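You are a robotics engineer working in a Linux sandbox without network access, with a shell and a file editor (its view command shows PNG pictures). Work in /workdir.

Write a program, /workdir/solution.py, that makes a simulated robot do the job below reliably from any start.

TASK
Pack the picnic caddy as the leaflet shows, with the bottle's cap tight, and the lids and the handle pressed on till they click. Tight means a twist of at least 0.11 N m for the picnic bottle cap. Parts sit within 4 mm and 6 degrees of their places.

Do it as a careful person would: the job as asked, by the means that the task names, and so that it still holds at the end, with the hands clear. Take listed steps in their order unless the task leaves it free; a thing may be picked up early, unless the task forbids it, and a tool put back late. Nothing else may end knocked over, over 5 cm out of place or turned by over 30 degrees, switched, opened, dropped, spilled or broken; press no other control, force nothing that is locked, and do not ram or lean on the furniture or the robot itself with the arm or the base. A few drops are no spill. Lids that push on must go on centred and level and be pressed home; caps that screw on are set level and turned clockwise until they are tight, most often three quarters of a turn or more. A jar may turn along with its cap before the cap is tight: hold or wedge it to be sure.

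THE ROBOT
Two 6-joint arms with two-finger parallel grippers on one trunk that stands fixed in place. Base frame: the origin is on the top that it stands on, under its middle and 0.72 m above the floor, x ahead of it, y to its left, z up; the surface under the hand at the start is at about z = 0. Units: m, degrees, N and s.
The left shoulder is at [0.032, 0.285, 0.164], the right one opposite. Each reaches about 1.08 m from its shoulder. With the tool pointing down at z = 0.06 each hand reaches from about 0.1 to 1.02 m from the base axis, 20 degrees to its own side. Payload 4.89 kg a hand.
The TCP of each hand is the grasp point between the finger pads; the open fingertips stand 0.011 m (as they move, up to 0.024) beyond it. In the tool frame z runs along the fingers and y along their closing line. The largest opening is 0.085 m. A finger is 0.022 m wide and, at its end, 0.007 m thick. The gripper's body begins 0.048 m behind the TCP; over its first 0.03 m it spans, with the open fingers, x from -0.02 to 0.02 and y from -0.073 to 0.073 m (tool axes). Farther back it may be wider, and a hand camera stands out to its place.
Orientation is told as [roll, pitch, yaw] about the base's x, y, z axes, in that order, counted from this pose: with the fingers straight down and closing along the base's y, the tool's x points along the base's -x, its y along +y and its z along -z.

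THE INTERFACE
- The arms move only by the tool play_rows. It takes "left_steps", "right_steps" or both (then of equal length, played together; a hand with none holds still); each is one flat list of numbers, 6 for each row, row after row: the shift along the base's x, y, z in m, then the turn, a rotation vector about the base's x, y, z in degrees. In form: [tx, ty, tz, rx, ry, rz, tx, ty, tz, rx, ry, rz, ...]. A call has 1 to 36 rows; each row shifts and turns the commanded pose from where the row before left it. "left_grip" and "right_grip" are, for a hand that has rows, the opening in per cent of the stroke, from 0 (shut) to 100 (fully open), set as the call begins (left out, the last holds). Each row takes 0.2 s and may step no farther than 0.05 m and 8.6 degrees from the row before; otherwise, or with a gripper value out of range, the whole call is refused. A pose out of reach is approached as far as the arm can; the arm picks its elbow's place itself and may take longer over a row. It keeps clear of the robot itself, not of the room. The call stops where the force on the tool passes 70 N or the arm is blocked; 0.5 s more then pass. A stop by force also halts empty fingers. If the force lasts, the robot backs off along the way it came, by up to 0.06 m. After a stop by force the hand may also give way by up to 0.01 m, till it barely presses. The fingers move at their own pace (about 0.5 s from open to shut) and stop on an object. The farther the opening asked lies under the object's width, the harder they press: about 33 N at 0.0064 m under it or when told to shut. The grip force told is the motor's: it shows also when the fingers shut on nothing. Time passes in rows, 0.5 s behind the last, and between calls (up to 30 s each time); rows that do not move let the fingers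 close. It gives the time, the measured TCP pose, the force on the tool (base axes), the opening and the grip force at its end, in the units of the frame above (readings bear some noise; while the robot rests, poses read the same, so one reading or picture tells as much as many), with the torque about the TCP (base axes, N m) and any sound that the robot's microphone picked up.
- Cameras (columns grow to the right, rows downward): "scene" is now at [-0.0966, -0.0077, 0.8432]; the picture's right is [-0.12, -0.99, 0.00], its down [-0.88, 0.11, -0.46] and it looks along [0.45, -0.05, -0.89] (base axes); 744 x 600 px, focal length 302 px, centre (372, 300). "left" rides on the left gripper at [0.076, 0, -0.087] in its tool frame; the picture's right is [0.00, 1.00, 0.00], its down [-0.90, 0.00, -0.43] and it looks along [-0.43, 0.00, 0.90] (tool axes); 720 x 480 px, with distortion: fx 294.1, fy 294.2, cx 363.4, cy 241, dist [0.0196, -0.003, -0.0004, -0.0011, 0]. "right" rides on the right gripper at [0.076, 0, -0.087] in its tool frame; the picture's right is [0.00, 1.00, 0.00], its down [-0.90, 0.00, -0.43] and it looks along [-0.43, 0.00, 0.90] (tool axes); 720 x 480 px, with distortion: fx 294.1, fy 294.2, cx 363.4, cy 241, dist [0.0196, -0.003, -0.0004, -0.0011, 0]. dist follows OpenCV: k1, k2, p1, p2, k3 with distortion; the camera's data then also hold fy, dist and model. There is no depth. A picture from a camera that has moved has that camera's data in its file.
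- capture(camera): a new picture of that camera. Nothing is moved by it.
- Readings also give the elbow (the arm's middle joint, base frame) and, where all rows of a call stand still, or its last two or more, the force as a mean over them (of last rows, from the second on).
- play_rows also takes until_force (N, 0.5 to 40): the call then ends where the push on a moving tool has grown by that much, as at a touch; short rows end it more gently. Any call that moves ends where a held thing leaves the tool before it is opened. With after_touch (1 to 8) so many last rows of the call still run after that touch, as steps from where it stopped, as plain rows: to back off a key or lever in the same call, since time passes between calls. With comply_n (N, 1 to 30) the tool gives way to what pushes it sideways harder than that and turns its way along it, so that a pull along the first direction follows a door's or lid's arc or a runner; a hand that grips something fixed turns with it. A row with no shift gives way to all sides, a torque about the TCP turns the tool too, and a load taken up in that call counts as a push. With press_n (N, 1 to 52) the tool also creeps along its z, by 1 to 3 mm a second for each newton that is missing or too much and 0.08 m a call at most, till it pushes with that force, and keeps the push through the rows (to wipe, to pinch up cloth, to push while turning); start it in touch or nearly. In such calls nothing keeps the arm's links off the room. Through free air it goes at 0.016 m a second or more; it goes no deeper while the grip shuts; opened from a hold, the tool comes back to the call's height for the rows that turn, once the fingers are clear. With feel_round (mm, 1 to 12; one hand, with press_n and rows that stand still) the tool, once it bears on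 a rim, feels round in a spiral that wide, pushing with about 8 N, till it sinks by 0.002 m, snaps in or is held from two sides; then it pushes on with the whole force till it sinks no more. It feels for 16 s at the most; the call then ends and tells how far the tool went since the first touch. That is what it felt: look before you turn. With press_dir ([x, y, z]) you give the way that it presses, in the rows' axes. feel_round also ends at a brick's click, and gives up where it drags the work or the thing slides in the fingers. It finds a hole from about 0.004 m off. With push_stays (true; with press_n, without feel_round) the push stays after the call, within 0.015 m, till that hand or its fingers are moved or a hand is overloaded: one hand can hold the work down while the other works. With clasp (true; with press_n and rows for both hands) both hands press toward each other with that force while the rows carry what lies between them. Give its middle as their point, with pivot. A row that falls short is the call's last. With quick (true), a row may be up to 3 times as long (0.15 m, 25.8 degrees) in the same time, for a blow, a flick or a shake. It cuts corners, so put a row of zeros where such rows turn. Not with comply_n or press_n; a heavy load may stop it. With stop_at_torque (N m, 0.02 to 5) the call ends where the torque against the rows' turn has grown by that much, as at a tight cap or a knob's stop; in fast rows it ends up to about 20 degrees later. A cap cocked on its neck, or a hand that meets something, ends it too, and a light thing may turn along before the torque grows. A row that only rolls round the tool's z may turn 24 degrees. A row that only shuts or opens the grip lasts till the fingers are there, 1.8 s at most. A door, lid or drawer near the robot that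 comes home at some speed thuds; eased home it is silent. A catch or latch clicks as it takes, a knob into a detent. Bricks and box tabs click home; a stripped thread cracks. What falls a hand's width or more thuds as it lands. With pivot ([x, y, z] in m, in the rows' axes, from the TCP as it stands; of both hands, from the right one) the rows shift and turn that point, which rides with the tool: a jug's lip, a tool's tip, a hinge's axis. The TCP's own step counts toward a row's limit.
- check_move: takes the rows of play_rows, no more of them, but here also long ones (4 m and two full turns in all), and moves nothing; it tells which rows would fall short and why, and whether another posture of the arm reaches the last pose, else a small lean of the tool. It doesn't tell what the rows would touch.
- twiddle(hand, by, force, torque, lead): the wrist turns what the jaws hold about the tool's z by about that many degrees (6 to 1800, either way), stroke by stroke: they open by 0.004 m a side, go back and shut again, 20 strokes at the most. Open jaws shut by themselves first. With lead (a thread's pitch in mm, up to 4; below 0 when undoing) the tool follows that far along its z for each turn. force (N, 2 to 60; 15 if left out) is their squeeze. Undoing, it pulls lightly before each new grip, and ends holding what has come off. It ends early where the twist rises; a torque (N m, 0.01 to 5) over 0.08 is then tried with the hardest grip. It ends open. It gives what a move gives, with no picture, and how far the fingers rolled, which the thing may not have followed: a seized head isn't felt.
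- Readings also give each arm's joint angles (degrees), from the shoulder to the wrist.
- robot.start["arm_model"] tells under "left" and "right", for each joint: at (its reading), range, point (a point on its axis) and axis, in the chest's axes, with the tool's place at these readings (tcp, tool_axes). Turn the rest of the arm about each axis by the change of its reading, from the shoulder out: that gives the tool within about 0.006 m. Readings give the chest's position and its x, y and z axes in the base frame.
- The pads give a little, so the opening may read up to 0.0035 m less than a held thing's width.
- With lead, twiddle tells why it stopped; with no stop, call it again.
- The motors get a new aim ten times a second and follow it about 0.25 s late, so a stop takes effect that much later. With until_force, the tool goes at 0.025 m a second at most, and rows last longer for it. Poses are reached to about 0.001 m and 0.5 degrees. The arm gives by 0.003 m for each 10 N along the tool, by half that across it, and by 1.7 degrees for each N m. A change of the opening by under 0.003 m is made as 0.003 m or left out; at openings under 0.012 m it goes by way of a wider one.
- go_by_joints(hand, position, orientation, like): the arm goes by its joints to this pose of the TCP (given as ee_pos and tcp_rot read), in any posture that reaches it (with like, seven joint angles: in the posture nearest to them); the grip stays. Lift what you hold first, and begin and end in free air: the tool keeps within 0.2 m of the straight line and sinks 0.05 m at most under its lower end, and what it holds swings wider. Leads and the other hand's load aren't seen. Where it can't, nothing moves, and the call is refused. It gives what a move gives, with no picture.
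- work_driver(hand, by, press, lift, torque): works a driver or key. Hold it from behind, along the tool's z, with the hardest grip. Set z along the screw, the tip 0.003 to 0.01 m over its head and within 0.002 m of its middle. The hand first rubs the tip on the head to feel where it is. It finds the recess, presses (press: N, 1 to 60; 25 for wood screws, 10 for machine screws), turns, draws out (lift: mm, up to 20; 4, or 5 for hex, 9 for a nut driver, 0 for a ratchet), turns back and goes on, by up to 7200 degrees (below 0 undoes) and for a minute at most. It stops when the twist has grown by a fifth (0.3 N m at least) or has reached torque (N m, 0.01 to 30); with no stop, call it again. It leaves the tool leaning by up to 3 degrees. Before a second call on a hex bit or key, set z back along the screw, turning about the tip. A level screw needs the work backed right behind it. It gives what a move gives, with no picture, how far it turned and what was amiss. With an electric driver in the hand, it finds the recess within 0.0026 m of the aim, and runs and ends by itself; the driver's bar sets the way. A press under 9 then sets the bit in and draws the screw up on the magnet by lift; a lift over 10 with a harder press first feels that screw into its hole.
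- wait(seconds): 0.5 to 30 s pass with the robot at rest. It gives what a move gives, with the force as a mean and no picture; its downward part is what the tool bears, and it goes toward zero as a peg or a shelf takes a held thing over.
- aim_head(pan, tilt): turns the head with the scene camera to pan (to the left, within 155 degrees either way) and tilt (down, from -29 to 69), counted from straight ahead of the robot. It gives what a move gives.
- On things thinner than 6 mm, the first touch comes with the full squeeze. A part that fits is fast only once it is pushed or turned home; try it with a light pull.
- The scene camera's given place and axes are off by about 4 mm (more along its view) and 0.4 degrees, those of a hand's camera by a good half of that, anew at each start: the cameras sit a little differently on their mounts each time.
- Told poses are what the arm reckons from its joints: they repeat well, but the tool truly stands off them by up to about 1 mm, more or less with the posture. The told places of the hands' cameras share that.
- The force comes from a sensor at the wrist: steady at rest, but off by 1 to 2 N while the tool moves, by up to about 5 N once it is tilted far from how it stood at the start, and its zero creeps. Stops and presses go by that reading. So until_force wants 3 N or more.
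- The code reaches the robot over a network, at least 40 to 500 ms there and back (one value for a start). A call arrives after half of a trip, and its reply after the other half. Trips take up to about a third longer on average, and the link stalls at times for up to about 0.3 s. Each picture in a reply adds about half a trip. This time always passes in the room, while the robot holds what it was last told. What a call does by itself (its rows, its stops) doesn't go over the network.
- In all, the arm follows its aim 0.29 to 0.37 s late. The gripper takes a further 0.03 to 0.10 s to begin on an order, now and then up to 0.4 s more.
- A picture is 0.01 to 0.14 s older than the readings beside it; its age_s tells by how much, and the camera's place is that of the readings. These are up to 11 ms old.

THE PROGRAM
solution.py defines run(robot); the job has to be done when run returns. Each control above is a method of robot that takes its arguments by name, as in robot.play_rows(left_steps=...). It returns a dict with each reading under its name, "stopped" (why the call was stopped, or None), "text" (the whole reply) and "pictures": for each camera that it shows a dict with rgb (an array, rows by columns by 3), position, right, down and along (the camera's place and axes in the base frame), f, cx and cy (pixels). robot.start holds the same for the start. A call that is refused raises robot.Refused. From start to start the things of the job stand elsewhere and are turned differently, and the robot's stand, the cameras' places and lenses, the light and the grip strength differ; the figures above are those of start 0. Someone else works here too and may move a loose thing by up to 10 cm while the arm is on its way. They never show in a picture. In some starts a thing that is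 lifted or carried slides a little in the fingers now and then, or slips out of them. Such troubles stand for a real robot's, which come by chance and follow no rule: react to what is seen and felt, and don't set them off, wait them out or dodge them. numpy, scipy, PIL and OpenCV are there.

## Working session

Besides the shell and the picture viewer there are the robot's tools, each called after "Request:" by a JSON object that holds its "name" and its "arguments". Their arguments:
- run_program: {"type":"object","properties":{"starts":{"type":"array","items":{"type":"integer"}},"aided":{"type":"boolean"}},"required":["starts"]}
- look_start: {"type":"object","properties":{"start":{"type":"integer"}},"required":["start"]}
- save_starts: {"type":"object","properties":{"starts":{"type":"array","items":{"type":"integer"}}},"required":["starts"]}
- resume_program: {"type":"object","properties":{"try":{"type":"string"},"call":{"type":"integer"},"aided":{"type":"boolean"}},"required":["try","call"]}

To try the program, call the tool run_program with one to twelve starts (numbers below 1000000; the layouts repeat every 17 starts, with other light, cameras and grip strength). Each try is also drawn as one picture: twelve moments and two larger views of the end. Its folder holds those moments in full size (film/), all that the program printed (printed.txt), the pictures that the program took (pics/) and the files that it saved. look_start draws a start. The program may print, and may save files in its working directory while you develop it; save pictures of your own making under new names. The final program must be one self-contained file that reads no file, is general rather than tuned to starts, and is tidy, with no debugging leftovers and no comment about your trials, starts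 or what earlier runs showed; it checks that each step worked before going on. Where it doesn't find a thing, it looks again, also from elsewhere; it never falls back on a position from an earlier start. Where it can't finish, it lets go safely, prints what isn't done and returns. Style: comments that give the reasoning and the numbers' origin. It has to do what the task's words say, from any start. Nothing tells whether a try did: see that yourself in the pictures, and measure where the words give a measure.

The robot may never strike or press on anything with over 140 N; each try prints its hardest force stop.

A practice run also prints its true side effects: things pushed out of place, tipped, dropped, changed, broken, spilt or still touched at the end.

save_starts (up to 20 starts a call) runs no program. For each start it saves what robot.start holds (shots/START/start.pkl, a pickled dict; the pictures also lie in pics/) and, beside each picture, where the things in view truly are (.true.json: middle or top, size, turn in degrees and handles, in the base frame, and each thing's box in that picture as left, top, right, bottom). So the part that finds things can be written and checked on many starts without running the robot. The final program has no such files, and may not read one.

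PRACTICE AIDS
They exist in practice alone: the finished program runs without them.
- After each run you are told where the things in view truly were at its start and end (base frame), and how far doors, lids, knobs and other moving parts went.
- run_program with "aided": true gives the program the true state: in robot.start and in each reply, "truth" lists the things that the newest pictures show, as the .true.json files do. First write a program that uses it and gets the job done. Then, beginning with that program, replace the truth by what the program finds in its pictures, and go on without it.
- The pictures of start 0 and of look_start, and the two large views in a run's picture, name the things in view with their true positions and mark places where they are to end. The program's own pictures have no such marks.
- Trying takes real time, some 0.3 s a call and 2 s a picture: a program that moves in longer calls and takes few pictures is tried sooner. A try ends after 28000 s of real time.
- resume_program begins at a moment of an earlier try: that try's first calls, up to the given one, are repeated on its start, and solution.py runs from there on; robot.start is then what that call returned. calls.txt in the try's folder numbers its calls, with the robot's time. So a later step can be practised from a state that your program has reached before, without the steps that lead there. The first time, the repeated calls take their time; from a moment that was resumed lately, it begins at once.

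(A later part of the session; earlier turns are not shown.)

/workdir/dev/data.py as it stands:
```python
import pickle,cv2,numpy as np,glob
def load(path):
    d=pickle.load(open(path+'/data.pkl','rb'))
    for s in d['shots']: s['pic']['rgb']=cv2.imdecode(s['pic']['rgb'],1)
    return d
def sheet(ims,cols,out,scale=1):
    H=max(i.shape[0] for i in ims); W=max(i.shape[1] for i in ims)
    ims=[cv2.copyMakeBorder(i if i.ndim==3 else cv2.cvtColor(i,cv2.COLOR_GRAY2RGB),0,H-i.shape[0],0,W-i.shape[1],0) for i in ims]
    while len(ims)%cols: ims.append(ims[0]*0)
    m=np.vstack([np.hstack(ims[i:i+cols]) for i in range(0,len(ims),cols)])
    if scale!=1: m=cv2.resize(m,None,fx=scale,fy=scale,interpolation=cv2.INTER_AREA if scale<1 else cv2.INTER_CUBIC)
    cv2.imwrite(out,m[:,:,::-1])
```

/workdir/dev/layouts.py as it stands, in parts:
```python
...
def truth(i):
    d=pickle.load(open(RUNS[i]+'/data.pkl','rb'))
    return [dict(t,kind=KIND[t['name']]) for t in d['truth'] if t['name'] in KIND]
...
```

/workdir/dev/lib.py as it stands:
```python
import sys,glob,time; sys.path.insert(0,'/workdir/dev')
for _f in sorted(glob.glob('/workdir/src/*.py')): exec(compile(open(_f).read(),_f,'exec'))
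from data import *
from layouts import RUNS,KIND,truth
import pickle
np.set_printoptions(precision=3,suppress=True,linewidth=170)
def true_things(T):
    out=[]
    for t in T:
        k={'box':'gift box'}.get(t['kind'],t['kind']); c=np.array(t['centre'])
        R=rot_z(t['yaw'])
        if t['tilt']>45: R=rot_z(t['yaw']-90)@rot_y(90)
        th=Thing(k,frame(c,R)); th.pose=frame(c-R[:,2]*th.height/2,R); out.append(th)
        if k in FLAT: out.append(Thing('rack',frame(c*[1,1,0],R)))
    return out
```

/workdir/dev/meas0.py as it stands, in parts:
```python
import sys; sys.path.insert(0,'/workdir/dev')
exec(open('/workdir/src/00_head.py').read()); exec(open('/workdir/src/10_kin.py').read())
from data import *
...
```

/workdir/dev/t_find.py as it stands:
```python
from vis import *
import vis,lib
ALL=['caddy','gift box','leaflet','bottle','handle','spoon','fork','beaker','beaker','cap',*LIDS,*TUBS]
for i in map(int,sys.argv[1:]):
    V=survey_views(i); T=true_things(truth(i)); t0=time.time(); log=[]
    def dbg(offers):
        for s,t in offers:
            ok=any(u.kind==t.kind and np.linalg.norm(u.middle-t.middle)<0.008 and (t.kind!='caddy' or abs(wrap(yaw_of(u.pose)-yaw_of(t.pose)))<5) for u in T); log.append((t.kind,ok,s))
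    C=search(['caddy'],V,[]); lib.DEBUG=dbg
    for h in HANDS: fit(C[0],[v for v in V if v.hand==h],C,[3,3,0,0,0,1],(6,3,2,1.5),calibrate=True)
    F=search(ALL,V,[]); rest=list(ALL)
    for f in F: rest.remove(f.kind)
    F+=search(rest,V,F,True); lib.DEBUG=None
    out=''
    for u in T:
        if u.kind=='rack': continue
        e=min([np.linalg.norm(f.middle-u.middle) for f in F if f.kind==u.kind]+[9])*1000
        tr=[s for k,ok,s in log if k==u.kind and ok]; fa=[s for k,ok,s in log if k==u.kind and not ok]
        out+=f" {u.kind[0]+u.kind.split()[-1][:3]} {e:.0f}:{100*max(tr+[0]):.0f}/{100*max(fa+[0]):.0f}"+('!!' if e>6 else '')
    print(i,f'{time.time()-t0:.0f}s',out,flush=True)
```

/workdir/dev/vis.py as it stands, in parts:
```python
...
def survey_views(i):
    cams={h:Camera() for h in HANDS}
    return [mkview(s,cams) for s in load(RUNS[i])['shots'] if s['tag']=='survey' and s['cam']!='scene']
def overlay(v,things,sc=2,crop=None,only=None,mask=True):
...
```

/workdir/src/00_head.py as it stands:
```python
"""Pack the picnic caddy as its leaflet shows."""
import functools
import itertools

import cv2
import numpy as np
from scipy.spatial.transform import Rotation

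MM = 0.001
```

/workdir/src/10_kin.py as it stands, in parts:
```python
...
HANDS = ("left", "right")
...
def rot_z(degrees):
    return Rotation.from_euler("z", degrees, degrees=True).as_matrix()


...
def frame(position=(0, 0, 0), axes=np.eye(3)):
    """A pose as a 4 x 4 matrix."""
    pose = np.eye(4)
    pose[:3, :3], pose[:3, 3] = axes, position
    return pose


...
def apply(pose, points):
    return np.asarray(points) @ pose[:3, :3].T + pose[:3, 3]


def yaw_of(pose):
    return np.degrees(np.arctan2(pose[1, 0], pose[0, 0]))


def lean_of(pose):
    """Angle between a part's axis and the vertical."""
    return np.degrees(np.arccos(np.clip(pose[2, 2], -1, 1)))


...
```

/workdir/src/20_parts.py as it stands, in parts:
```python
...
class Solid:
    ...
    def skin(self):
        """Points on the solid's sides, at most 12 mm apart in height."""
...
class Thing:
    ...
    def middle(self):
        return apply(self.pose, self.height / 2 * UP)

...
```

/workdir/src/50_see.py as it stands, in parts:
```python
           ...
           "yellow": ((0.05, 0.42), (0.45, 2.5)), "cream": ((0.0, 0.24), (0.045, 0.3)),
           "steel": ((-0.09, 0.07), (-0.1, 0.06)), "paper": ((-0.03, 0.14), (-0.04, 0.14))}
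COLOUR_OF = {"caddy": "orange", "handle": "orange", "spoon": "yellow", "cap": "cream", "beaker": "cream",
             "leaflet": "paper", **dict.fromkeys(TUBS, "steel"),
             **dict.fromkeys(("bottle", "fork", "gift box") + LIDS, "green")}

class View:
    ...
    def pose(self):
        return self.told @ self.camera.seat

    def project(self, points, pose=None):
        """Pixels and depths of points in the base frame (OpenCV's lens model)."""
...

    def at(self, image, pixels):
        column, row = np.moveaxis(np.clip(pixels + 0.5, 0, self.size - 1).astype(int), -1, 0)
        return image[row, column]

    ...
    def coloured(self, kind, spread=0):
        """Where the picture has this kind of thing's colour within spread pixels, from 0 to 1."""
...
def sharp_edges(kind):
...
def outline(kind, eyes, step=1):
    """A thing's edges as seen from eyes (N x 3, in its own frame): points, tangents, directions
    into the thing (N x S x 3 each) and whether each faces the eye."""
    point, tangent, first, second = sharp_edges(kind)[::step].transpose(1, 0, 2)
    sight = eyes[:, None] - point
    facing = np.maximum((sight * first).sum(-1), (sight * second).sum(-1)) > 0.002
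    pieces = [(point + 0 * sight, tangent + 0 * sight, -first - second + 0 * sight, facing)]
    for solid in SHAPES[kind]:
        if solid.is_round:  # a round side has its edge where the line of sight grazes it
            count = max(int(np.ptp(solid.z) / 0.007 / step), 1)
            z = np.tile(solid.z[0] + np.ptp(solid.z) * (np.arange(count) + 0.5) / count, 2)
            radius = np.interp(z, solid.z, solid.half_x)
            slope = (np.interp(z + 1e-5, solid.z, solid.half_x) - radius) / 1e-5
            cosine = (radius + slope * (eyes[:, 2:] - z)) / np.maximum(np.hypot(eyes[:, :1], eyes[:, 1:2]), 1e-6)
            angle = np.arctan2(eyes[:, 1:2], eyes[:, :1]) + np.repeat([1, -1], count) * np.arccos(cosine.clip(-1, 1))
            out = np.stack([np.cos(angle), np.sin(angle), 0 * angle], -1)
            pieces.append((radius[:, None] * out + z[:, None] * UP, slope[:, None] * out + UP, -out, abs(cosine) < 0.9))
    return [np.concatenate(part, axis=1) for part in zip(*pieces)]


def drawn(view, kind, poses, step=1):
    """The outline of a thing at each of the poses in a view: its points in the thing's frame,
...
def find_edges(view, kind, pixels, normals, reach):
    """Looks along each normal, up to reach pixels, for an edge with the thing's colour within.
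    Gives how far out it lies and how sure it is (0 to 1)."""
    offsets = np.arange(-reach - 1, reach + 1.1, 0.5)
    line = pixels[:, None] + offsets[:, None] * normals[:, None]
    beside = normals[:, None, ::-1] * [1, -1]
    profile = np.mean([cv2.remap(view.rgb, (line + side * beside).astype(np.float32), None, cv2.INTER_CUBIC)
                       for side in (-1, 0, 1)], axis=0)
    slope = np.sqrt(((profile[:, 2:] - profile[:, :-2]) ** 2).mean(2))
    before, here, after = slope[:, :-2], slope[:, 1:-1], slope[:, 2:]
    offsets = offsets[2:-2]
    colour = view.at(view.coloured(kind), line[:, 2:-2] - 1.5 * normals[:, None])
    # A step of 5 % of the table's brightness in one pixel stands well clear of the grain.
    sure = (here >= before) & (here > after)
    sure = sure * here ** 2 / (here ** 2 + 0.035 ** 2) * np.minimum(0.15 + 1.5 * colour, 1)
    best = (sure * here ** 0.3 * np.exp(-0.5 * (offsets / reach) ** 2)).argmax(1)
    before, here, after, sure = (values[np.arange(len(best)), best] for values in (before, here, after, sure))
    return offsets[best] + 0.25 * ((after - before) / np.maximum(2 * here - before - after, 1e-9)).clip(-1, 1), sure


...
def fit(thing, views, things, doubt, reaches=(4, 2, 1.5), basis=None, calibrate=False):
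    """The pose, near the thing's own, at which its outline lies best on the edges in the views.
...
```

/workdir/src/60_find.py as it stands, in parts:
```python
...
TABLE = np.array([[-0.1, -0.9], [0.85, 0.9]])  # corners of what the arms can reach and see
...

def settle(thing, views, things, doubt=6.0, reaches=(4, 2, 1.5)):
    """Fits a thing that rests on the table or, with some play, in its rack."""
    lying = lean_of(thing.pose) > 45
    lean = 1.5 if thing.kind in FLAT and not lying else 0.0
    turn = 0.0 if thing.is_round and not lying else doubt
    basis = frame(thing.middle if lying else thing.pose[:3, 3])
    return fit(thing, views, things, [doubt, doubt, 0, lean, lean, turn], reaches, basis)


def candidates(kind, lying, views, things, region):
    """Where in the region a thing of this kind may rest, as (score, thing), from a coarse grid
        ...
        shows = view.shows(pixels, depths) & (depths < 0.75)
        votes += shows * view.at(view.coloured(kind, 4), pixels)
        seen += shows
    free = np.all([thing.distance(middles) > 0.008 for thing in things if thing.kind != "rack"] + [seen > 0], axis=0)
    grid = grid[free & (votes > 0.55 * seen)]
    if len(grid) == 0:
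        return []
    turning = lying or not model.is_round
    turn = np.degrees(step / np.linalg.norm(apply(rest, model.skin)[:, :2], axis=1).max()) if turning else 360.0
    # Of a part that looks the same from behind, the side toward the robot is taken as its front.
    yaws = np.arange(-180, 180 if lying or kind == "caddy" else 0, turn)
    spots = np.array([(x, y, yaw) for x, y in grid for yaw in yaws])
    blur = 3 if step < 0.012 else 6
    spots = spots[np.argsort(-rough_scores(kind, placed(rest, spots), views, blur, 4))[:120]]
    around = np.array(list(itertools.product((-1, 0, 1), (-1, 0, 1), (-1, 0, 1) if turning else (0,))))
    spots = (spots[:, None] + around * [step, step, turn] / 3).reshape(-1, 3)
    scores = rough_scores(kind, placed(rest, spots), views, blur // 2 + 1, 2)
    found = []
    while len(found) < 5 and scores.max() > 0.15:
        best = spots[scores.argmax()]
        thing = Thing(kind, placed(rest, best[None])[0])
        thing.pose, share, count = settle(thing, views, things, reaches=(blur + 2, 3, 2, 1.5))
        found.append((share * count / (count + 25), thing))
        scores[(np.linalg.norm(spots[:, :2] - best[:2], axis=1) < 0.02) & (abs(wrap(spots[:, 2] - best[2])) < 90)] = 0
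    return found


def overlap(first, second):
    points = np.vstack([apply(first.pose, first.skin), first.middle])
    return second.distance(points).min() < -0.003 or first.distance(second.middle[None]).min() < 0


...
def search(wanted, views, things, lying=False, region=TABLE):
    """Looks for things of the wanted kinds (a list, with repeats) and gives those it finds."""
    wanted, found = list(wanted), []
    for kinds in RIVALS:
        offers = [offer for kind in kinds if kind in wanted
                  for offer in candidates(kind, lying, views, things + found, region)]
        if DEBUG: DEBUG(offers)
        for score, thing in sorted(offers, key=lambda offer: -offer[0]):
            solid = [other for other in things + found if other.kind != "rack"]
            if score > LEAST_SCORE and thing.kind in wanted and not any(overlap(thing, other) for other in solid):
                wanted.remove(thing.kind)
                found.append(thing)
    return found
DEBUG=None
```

```bash
cd /workdir/dev && cat > t_false.py <<'E'
from vis import *
ims=[]
for i,kind in ((0,'fork'),(4,'fork'),(13,'bottle'),(14,'cap'),(14,'spoon'),(16,'bottle')):
    V=survey_views(i); T=true_things(truth(i)); C=[t for t in T if t.kind=='caddy']
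    for h in HANDS: fit(C[0],[v for v in V if v.hand==h],C,[3,3,0,0,0,1],(6,3,2,1.5),calibrate=True)
    K=[t for t in T if t.kind in('caddy','leaflet','gift box')]
    c=sorted(candidates(kind,False,V,K,TABLE),key=lambda o:-o[0])
    print(i,kind,[(round(s,2),t.middle.round(2).tolist(),int(yaw_of(t.pose))) for s,t in c],[t.middle for t in T if t.kind==kind])
    t=[t for s,t in c if all(np.linalg.norm(t.middle-u.middle)>0.008 for u in T if u.kind==kind)][0]
    vs=sorted(V,key=lambda v:-drawn(v,kind,t.pose[None])[3].sum())[:4]
    ims+=[overlay(v,K+[t],1.5,(t.middle,300,220),[t]) for v in vs]
sheet(ims,4,'/tmp/a.png')
E
python t_false.py
```

```text
0 fork [(np.float64(0.69), [0.64, -0.69, 0.07], -54), (np.float64(0.51), [0.66, -0.71, 0.07], -56), (np.float64(0.36), [0.17, -0.36, 0.07], -20), (np.float64(0.34), [0.17, -0.36, 0.07], -160), (np.float64(0.33), [0.18, -0.36, 0.07], -157)] [array([ 0.282, -0.406,  0.074])]
4 fork [(np.float64(0.28), [0.64, -0.44, 0.07], -60), (np.float64(0.25), [0.54, 0.07, 0.07], -164), (np.float64(0.24), [0.54, 0.07, 0.07], -69), (np.float64(0.24), [0.59, 0.08, 0.07], -63), (np.float64(0.17), [0.6, 0.08, 0.07], -148)] [array([ 0.282, -0.156,  0.074])]
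13 bottle [(np.float64(0.43), [0.8, -0.73, 0.08], -180), (np.float64(0.33), [0.64, -0.71, 0.08], -180), (np.float64(0.28), [0.78, -0.73, 0.08], -180), (np.float64(0.22), [0.78, -0.46, 0.08], -180), (np.float64(0.17), [0.74, -0.73, 0.08], -180)] [array([ 0.518, -0.215,  0.027])]
14 cap [(np.float64(0.46), [0.32, 0.2, 0.01], -180), (np.float64(0.4), [0.09, 0.47, 0.01], -180), (np.float64(0.4), [0.24, -0.61, 0.01], -180), (np.float64(0.34), [0.54, -0.22, 0.01], -180), (np.float64(0.3), [0.42, -0.53, 0.01], -180)] [array([ 0.237, -0.615,  0.011])]
14 spoon [(np.float64(0.39), [0.28, -0.5, 0.07], -24), (np.float64(0.38), [0.27, -0.52, 0.07], -115), (np.float64(0.37), [0.27, -0.52, 0.07], -133), (np.float64(0.34), [0.28, -0.5, 0.07], -119), (np.float64(0.31), [0.27, -0.52, 0.07], -9)] [array([ 0.278, -0.504,  0.073])]
16 bottle [(np.float64(0.52), [0.52, -0.23, 0.08], -180), (np.float64(0.45), [0.8, -0.79, 0.08], -180), (np.float64(0.24), [0.78, -0.52, 0.08], -180), (0.0, [0.63, -0.74, 0.08], -180)] [array([ 0.519, -0.23 ,  0.083])]
```

View /tmp/a.png

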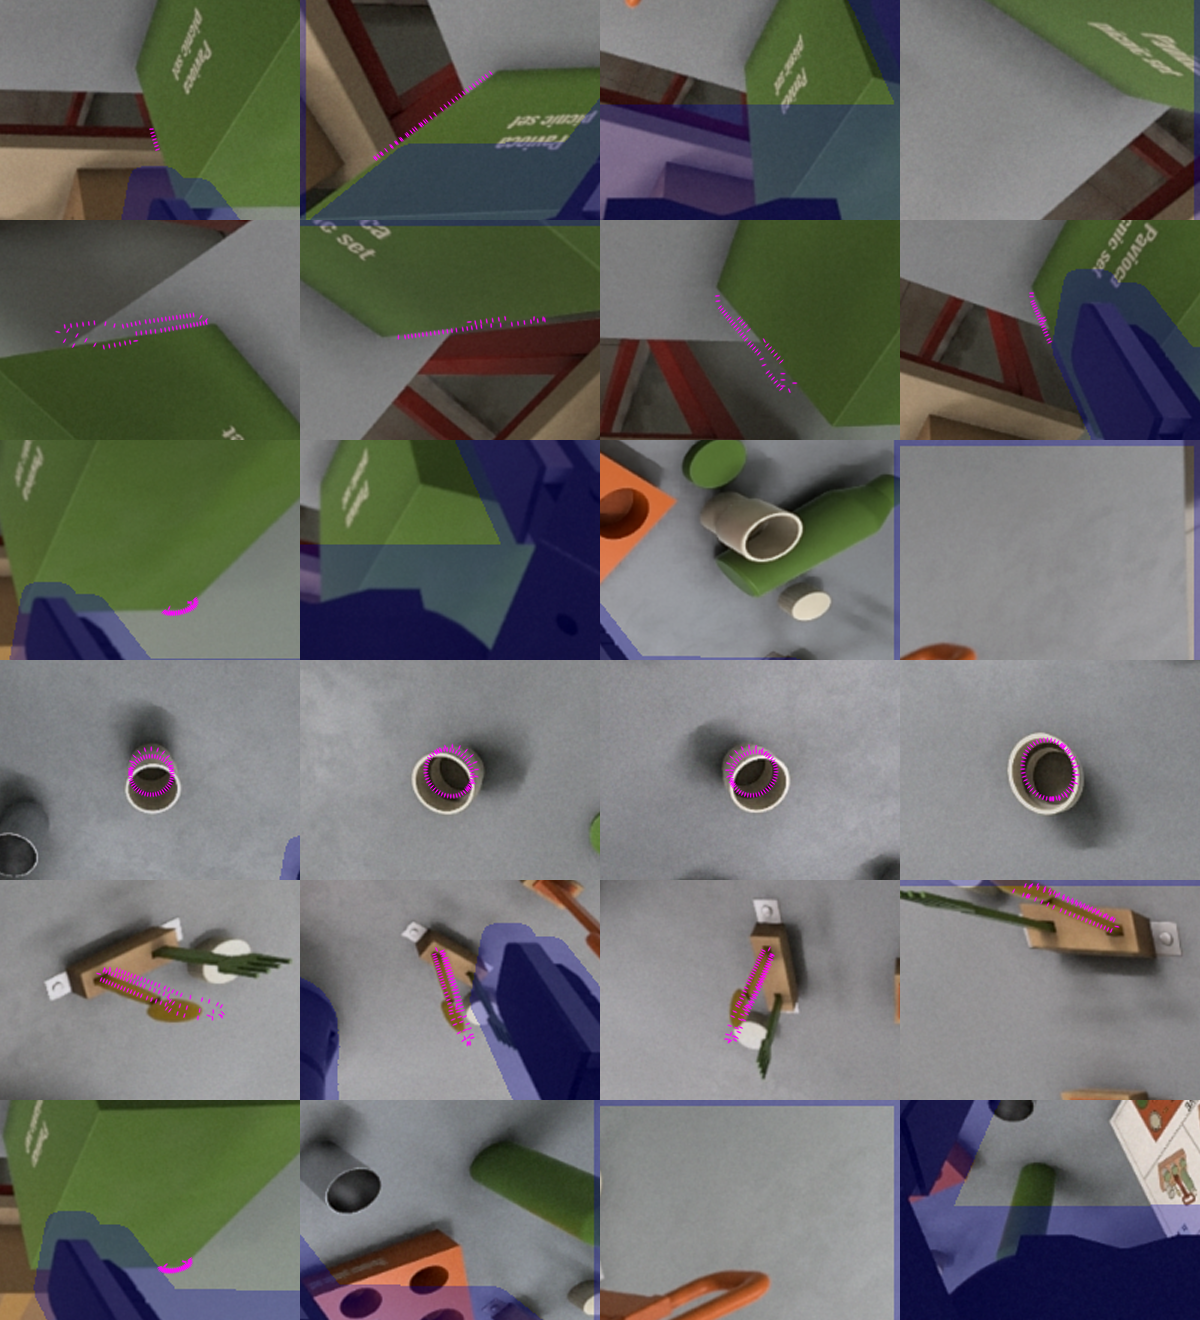

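```bash
cd /workdir && python - <<'E'
p='src/00_head.py'; s=open(p).read()
s=s.replace("import functools","import copy\nimport functools"); open(p,'w').write(s)
p='src/50_see.py'; s=open(p).read()
s=s.replace('''    def at(self, image, pixels):''','''    def without(self, things):
        """This view with the known things blanked out, so that they cannot pass for others."""
        view = copy.copy(self)
        view.free_depth = self.free_depth.copy()
        for thing in things:
            for solid in thing.shape if thing.kind in COLOUR_OF else ():
                pixels, depths = self.project(apply(thing.pose, solid.skin()))
                if (depths > 0.03).any():
                    hull = cv2.convexHull(pixels[depths > 0.03].astype(np.int32))
                    cv2.fillConvexPoly(view.free_depth, hull, 0)
                    cv2.polylines(view.free_depth, [hull], True, 0, 5)
        return view

    def at(self, image, pixels):''')
s=s.replace('''"steel": ((-0.09''','''"olive": ((-0.5, 0.02), (0.14, 2.5)),
           "steel": ((-0.09''').replace('''"leaflet": "paper",''','''"leaflet": "paper", "fork": "olive",''').replace('("bottle", "fork", "gift box") + LIDS','("bottle", "gift box") + LIDS')
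open(p,'w').write(s)
p='src/60_find.py'; s=open(p).read()
s=s.replace('''    turn = np.degrees(step / np.linalg.norm(apply(rest, model.skin)[:, :2], axis=1).max()) if turning else 360.0
''','''    extent = np.linalg.norm(apply(rest, model.skin)[:, :2], axis=1).max()
    turn = min(np.degrees(step / extent), 20) if turning else 360.0
''')
s=s.replace("(share * count / (count + 25), thing)","(share * count / (count + 0.5 * len(sharp_edges(kind))), thing)")
s=s.replace('''        offers = [offer for kind in kinds if kind in wanted
                  for offer in candidates(kind, lying, views, things + found, region)]''','''        if not set(kinds) & set(wanted):
            continue
        rest = [view.without(things + found) for view in views]
        offers = [offer for kind in kinds if kind in wanted
                  for offer in candidates(kind, lying, rest, things + found, region)]''')
open(p,'w').write(s)
p='dev/t_find.py'; s=open(p).read()
s=s.replace("log.append((t.kind,ok,s))","log.append((t.kind,ok,s if ok or not any(u.kind!='rack' and overlap(t,u) for u in T) else 0))")
open(p,'w').write(s)
E
cd dev; export OMP_NUM_THREADS=1 OPENBLAS_NUM_THREADS=1; (python t_find.py 0 1 2 3 4 5 6 7 8 > /tmp/p1 2>&1 &  python t_find.py 9 10 11 12 13 14 15 16 > /tmp/p2 2>&1; wait); cat /tmp/p1 /tmp/p2
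```

```text
0 28s  ccad 2:73/0 stub 1:58/36 mtub 0:54/33 ltub 1:59/27 bbot 2:53/0 bbea 2:75/23 bbea 1:75/23 ffor 2:37/25 sspo 1:44/22 slid 1:62/0 mlid 1:69/0 llid 1:49/0 ccap 2:74/26 hhan 4:43/0 llea 3:46/0 gbox 4:50/0
1 24s  ccad 0:81/0 stub 2:62/34 mtub 2:61/35 ltub 1:58/32 bbot 1:58/0 bbea 1:73/21 bbea 1:73/21 ffor 2:44/36 sspo 2:51/36 slid 1:66/0 mlid 1:70/0 llid 1:64/0 ccap 1:82/39 hhan 5:54/0 llea 2:47/0 gbox 2:63/0
2 26s  ccad 2:83/0 stub 3:62/20 mtub 2:64/28 ltub 2:56/27 bbot 3:63/0 bbea 2:79/19 bbea 2:79/19 ffor 2:40/31 sspo 1:46/25 slid 2:75/0 mlid 2:75/0 llid 2:67/0 ccap 2:80/26 hhan 3:46/0 llea 5:43/0 gbox 3:60/0
3 28s  ccad 1:79/0 stub 1:63/24 mtub 2:64/26 ltub 1:63/35 bbot 2:51/0 bbea 1:71/15 ffor 2:38/28 sspo 0:40/24 slid 1:77/0 mlid 1:77/0 llid 1:67/0 ccap 1:82/32 hhan 3:44/0 llea 5:41/0 gbox 1:55/0 bbea 1:71/15
4 28s  ccad 1:78/0 stub 2:56/42 ltub 1:47/34 bbot 1:55/0 bbea 1:72/22 bbea 1:72/22 ffor 1:36/29 sspo 1:45/24 slid 2:73/0 mlid 2:65/0 llid 2:75/0 ccap 1:72/32 hhan 2:44/0 llea 4:35/0 mtub 1:56/35 gbox 1:61/0
5 26s  ccad 1:80/0 stub 1:58/45 mtub 2:51/34 ltub 0:58/29 bbot 1:50/0 bbea 2:80/21 bbea 1:80/21 slid 1:76/0 mlid 1:71/0 llid 1:71/0 ccap 1:75/0 hhan 5:51/0 llea 1:43/0 gbox 2:60/0 ffor 1:42/33 sspo 2:47/38
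6 28s  ccad 1:84/0 stub 3:70/34 mtub 1:62/34 ltub 3:61/36 bbot 2:66/0 bbea 2:84/23 bbea 1:84/23 ffor 13:26/31!! sspo 2:51/0 slid 1:76/0 mlid 1:75/0 llid 1:77/0 ccap 1:79/36 hhan 2:47/12 llea 4:47/0 gbox 1:58/0
7 28s  ccad 2:83/0 stub 2:56/36 mtub 1:57/31 ltub 1:52/35 bbot 2:62/0 bbea 1:77/22 ffor 2:33/32 sspo 3:52/0 slid 2:68/0 mlid 2:66/0 llid 2:77/0 ccap 2:80/26 hhan 2:50/12 llea 1:47/0 gbox 2:61/0 bbea 3:77/22
8 28s  ccad 1:78/0 stub 3:51/0 mtub 3:50/0 ltub 2:53/25 bbot 1:48/0 bbea 1:68/18 slid 1:65/0 mlid 1:73/0 llid 1:69/0 ccap 1:83/27 hhan 2:44/0 llea 4:43/0 gbox 1:57/0 sspo 1:46/20 bbea 1:68/18 ffor 3:31/28
9 27s  ccad 0:78/0 mtub 1:57/28 ltub 1:55/32 bbot 1:58/0 bbea 1:79/21 bbea 0:79/21 ffor 9000:24/29!! sspo 1:49/0 slid 1:68/0 llid 1:69/0 ccap 1:81/28 hhan 2:47/12 llea 4:46/0 gbox 0:59/0 stub 2:45/32 mlid 1:51/0
10 25s  ccad 1:68/0 stub 2:60/31 mtub 1:61/35 ltub 2:55/33 bbot 1:43/0 bbea 3:79/20 bbea 2:79/20 ffor 2:36/28 sspo 1:41/27 slid 3:71/0 mlid 2:70/0 llid 3:72/0 ccap 1:77/33 hhan 5:42/0 llea 3:45/0 gbox 2:54/0
11 29s  ccad 1:84/0 stub 1:67/26 mtub 0:61/34 ltub 1:65/31 bbot 2:65/13 bbea 1:78/18 bbea 1:78/18 ffor 2:40/31 sspo 2:46/23 slid 1:77/0 mlid 1:73/0 llid 1:70/0 ccap 1:78/29 hhan 3:45/0 llea 4:42/0 gbox 2:60/0
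12 26s  ccad 0:72/0 stub 1:60/41 mtub 0:50/34 ltub 1:54/30 bbot 1:58/0 bbea 0:74/21 bbea 1:74/21 ffor 1:43/33 sspo 1:48/34 slid 2:58/0 mlid 2:62/0 llid 2:57/0 ccap 1:76/35 hhan 5:51/0 llea 2:43/0
13 29s  ccad 1:78/0 stub 1:57/24 mtub 1:62/27 ltub 2:54/33 bbot 2:52/0 bbea 0:75/14 bbea 2:75/14 ffor 2:35/26 sspo 2:44/18 slid 2:71/0 mlid 1:72/0 llid 2:62/0 ccap 1:82/25 hhan 2:41/0 llea 4:42/0 gbox 1:57/0
14 25s  ccad 1:73/0 stub 1:59/43 mtub 2:63/30 ltub 2:63/36 bbot 1:50/0 bbea 1:71/19 bbea 1:71/19 slid 1:66/0 mlid 2:70/0 llid 1:67/0 ccap 2:40/32 gbox 1:62/0 llea 3:44/0 ffor 1:41/33 sspo 2:44/32 hhan 3:49/0
15 27s  ccad 2:83/0 stub 1:55/47 mtub 1:59/34 ltub 1:59/26 bbot 2:62/0 bbea 2:80/25 bbea 2:80/25 ffor 1:40/33 sspo 2:48/27 slid 2:72/0 mlid 3:77/0 llid 2:68/0 ccap 1:75/29 hhan 2:48/0 llea 3:45/0 gbox 1:56/0
16 27s  ccad 1:79/0 stub 1:68/0 mtub 2:57/28 ltub 0:56/36 bbot 1:49/0 bbea 1:73/16 bbea 1:73/16 slid 2:71/0 mlid 2:75/0 llid 1:75/0 ccap 1:82/28 hhan 3:45/0 llea 2:44/0 gbox 1:61/0 ffor 4:32/26 sspo 1:44/25
```

```bash
cd /workdir
python - <<'E'
p='src/50_see.py'; s=open(p).read()
s=s.replace('''    facing = np.maximum((sight * first).sum(-1), (sight * second).sum(-1)) > 0.002
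''','''    faces = np.array([(sight * first).sum(-1), (sight * second).sum(-1)]) > 0
    # The edges of a flat part lie too close together to be told apart, but for its contour.
    facing = faces[0] ^ faces[1] if kind in FLAT else faces[0] | faces[1]
''')
s=s.replace('''    colour = view.at(view.coloured(kind), line[:, 2:-2] - 1.5 * normals[:, None])
''','''    colour, beyond = (view.at(view.coloured(kind), line[:, 2:-2] + side * normals[:, None]) for side in (-1.5, 1.5))
    if kind in FLAT:  # its other side is within reach too; there the colour lies beyond the edge
        colour = colour * (colour >= beyond)
''')
open(p,'w').write(s)
p='src/60_find.py'; s=open(p).read()
s=s.replace('''    lean = 1.5 if thing.kind in FLAT and not lying else 0.0
''','''    racked = thing.kind in FLAT and not lying
    lean = 1.5 * racked
''').replace('''    return fit(thing, views, things, [doubt,''','''    return fit(thing, views, things + [rack_of(thing)] * racked, [doubt,''')
s=s.replace('''def settle(''','''def rack_of(part):
    return Thing("rack", frame(part.pose[:3, 3] * [1, 1, 0], rot_z(yaw_of(part.pose))))


def settle(''')
open(p,'w').write(s)
E
cd dev; cat > t_flat.py <<'E'
from vis import *
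ims=[]
for i in map(int,sys.argv[1:]):
    V=survey_views(i); T=true_things(truth(i)); C=[t for t in T if t.kind=='caddy']
    for h in HANDS: fit(C[0],[v for v in V if v.hand==h],C,[3,3,0,0,0,1],(6,3,2,1.5),calibrate=True)
    o=''
    for kind in FLAT:
        K=[t for t in T if t.kind not in(kind,'rack')]; u=[t for t in T if t.kind==kind][0]
        c=sorted(candidates(kind,False,[v.without(K) for v in V],K,TABLE),key=lambda o:-o[0])
        o+=f' | {kind} '+' '.join(f'{s:.2f}({np.linalg.norm(t.middle-u.middle)*1000:.0f},{yaw_of(t.pose):.0f},{lean_of(t.pose):.1f})' for s,t in c[:2])
        if kind=='fork' and len(ims)<16:
            t=c[0][1]; vs=sorted(V,key=lambda v:-drawn(v,kind,t.pose[None])[3].sum())[:4]
            ims+=[overlay(v,K+[t,rack_of(t)],3,(t.middle,330,260),[t]) for v in vs]
    print(i,o)
sheet(ims,4,'/tmp/a.png')
E
python t_flat.py 6 9 7 16 0 4 13 14
```

```text
6  | fork 0.51(1,-97,1.7) 0.32(5,171,1.4) | spoon 0.57(2,-98,2.8) 0.20(7,-158,0.6) | handle 0.43(2,-89,1.1) 0.26(15,-90,1.6)
9  | fork 0.48(1,-98,1.4) 0.30(5,171,1.7) | spoon 0.55(1,-90,2.6) 0.38(1,165,1.5) | handle 0.42(2,-90,1.4) 0.29(15,-90,2.9)
7  | fork 0.50(1,-97,1.7) 0.34(7,170,1.7) | spoon 0.58(2,-90,2.5) 0.40(3,164,1.7) | handle 0.43(3,-90,1.0) 0.27(25,-90,2.4)
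16  | fork 0.52(1,-99,1.4) 0.32(2,177,0.1) | spoon 0.56(2,-95,2.4) 0.42(4,-122,1.0) | handle 0.43(4,-91,1.4) 0.28(12,-91,0.9)
0  | fork 0.48(2,-98,1.3) 0.30(13,-8,1.1) | spoon 0.55(1,-94,3.1) 0.38(3,169,1.0) | handle 0.40(5,-90,1.6) 0.31(8,-89,0.6)
4  | fork 0.46(1,-82,1.6) 0.30(4,176,0.7) | spoon 0.56(2,-89,2.8) 0.32(2,174,0.9) | handle 0.42(4,-92,1.7) 0.30(15,-91,2.2)
13  | fork 0.49(1,-100,1.4) 0.35(4,171,0.7) | spoon 0.49(2,-96,2.2) 0.18(15,-13,1.3) | handle 0.41(2,-91,1.4) 0.27(12,-91,0.5)
14  | fork 0.37(1,-96,1.6) 0.31(10,-97,2.5) | spoon 0.60(1,-95,2.4) 0.48(2,-109,1.1) | handle 0.47(5,-90,2.3) 0.44(2,-89,0.3)
```

View /tmp/a.png

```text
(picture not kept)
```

```bash
cd /workdir/dev && python - <<'E'
from lib import *
for i in range(17):
    s=pickle.load(open(f'../shots/{i}/start.pkl','rb'))
    print(i,*[f"{h[0]} {np.delete(s[h+'_joint angles'],2).astype(int).tolist()} z={s[h+'_ee_pos'][2]:.2f}" for h in HANDS])
print([k for k in s]); print(s['text'][:200])
E
cat ../runs/008_start10/calls.txt | head -5
```

```text
0 l [11, 3, 98, 101, 90, 11] z=0.27 r [0, -8, 111, 103, 90, 0] z=0.25
1 l [16, 7, 87, 94, 90, 16] z=0.31 r [-69, 3, 86, 89, 90, -69] z=0.35
2 l [-16, -6, 100, 94, 90, -16] z=0.32 r [15, 6, 88, 95, 90, 15] z=0.31
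3 l [-7, 13, 81, 94, 90, -7] z=0.30 r [4, 3, 94, 98, 90, 4] z=0.29
4 l [-96, -18, 107, 89, 90, -96] z=0.33 r [37, 18, 78, 96, 90, 37] z=0.28
5 l [17, 22, 74, 96, 90, 17] z=0.27 r [-59, 7, 82, 90, 90, -59] z=0.34
6 l [-21, -7, 98, 91, 90, -21] z=0.34 r [23, 14, 81, 96, 90, 23] z=0.29
7 l [-7, 5, 89, 95, 90, -7] z=0.31 r [-3, 11, 81, 92, 90, -3] z=0.32
8 l [12, 10, 90, 101, 90, 12] z=0.26 r [-64, 4, 96, 100, 90, -64] z=0.27
9 l [-5, 17, 82, 99, 90, -5] z=0.26 r [12, 4, 96, 100, 90, 12] z=0.27
10 l [7, 16, 80, 97, 90, 7] z=0.28 r [5, 4, 98, 102, 90, 5] z=0.26
11 l [-11, 15, 85, 100, 90, -11] z=0.26 r [23, 1, 87, 88, 90, 23] z=0.36
12 l [25, 17, 74, 92, 90, 25] z=0.31 r [-86, -1, 102, 101, 90, -86] z=0.27
13 l [-7, -9, 102, 93, 90, -7] z=0.32 r [23, 15, 82, 98, 90, 23] z=0.27
14 l [24, 16, 70, 86, 90, 24] z=0.36 r [-25, 7, 87, 94, 90, -25] z=0.31
15 l [15, 6, 93, 100, 90, 15] z=0.27 r [5, -4, 93, 88, 90, 5] z=0.36
16 l [19, 24, 71, 96, 90, 19] z=0.26 r [-30, 0, 94, 94, 90, -30] z=0.32
['stopped', 'text', 'time_s', 'left_ee_pos', 'left_tcp_rot', 'left_force', 'left_ft_torque', 'left_grip_width', 'left_finger_force', 'left_joint angles', 'left_elbow', 'right_ee_pos', 'right_tcp_rot', 'right_force', 'right_ft_torque', 'right_grip_width', 'right_finger_force', 'right_joint angles', 'right_elbow', 'chest position', 'chest axes', 'head pan, tilt', 'pictures', 'arm_model']
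time_s: 0.0
left_ee_pos: [0.6457, 0.0705, 0.2642]
left_tcp_rot: [0.0, 0.0, 0.0]
left_force: [0.0, 0.0, 0.0]
left_ft_torque: [0.0, 0.0, 0.0]
left_grip_width: 0.0853
left_finger_force: 0.1
left_joint an
1 1.6 s play_rows
2 2.7 s play_rows
3 3.8 s play_rows
4 4.8 s play_rows
5 5.9 s play_rows
```

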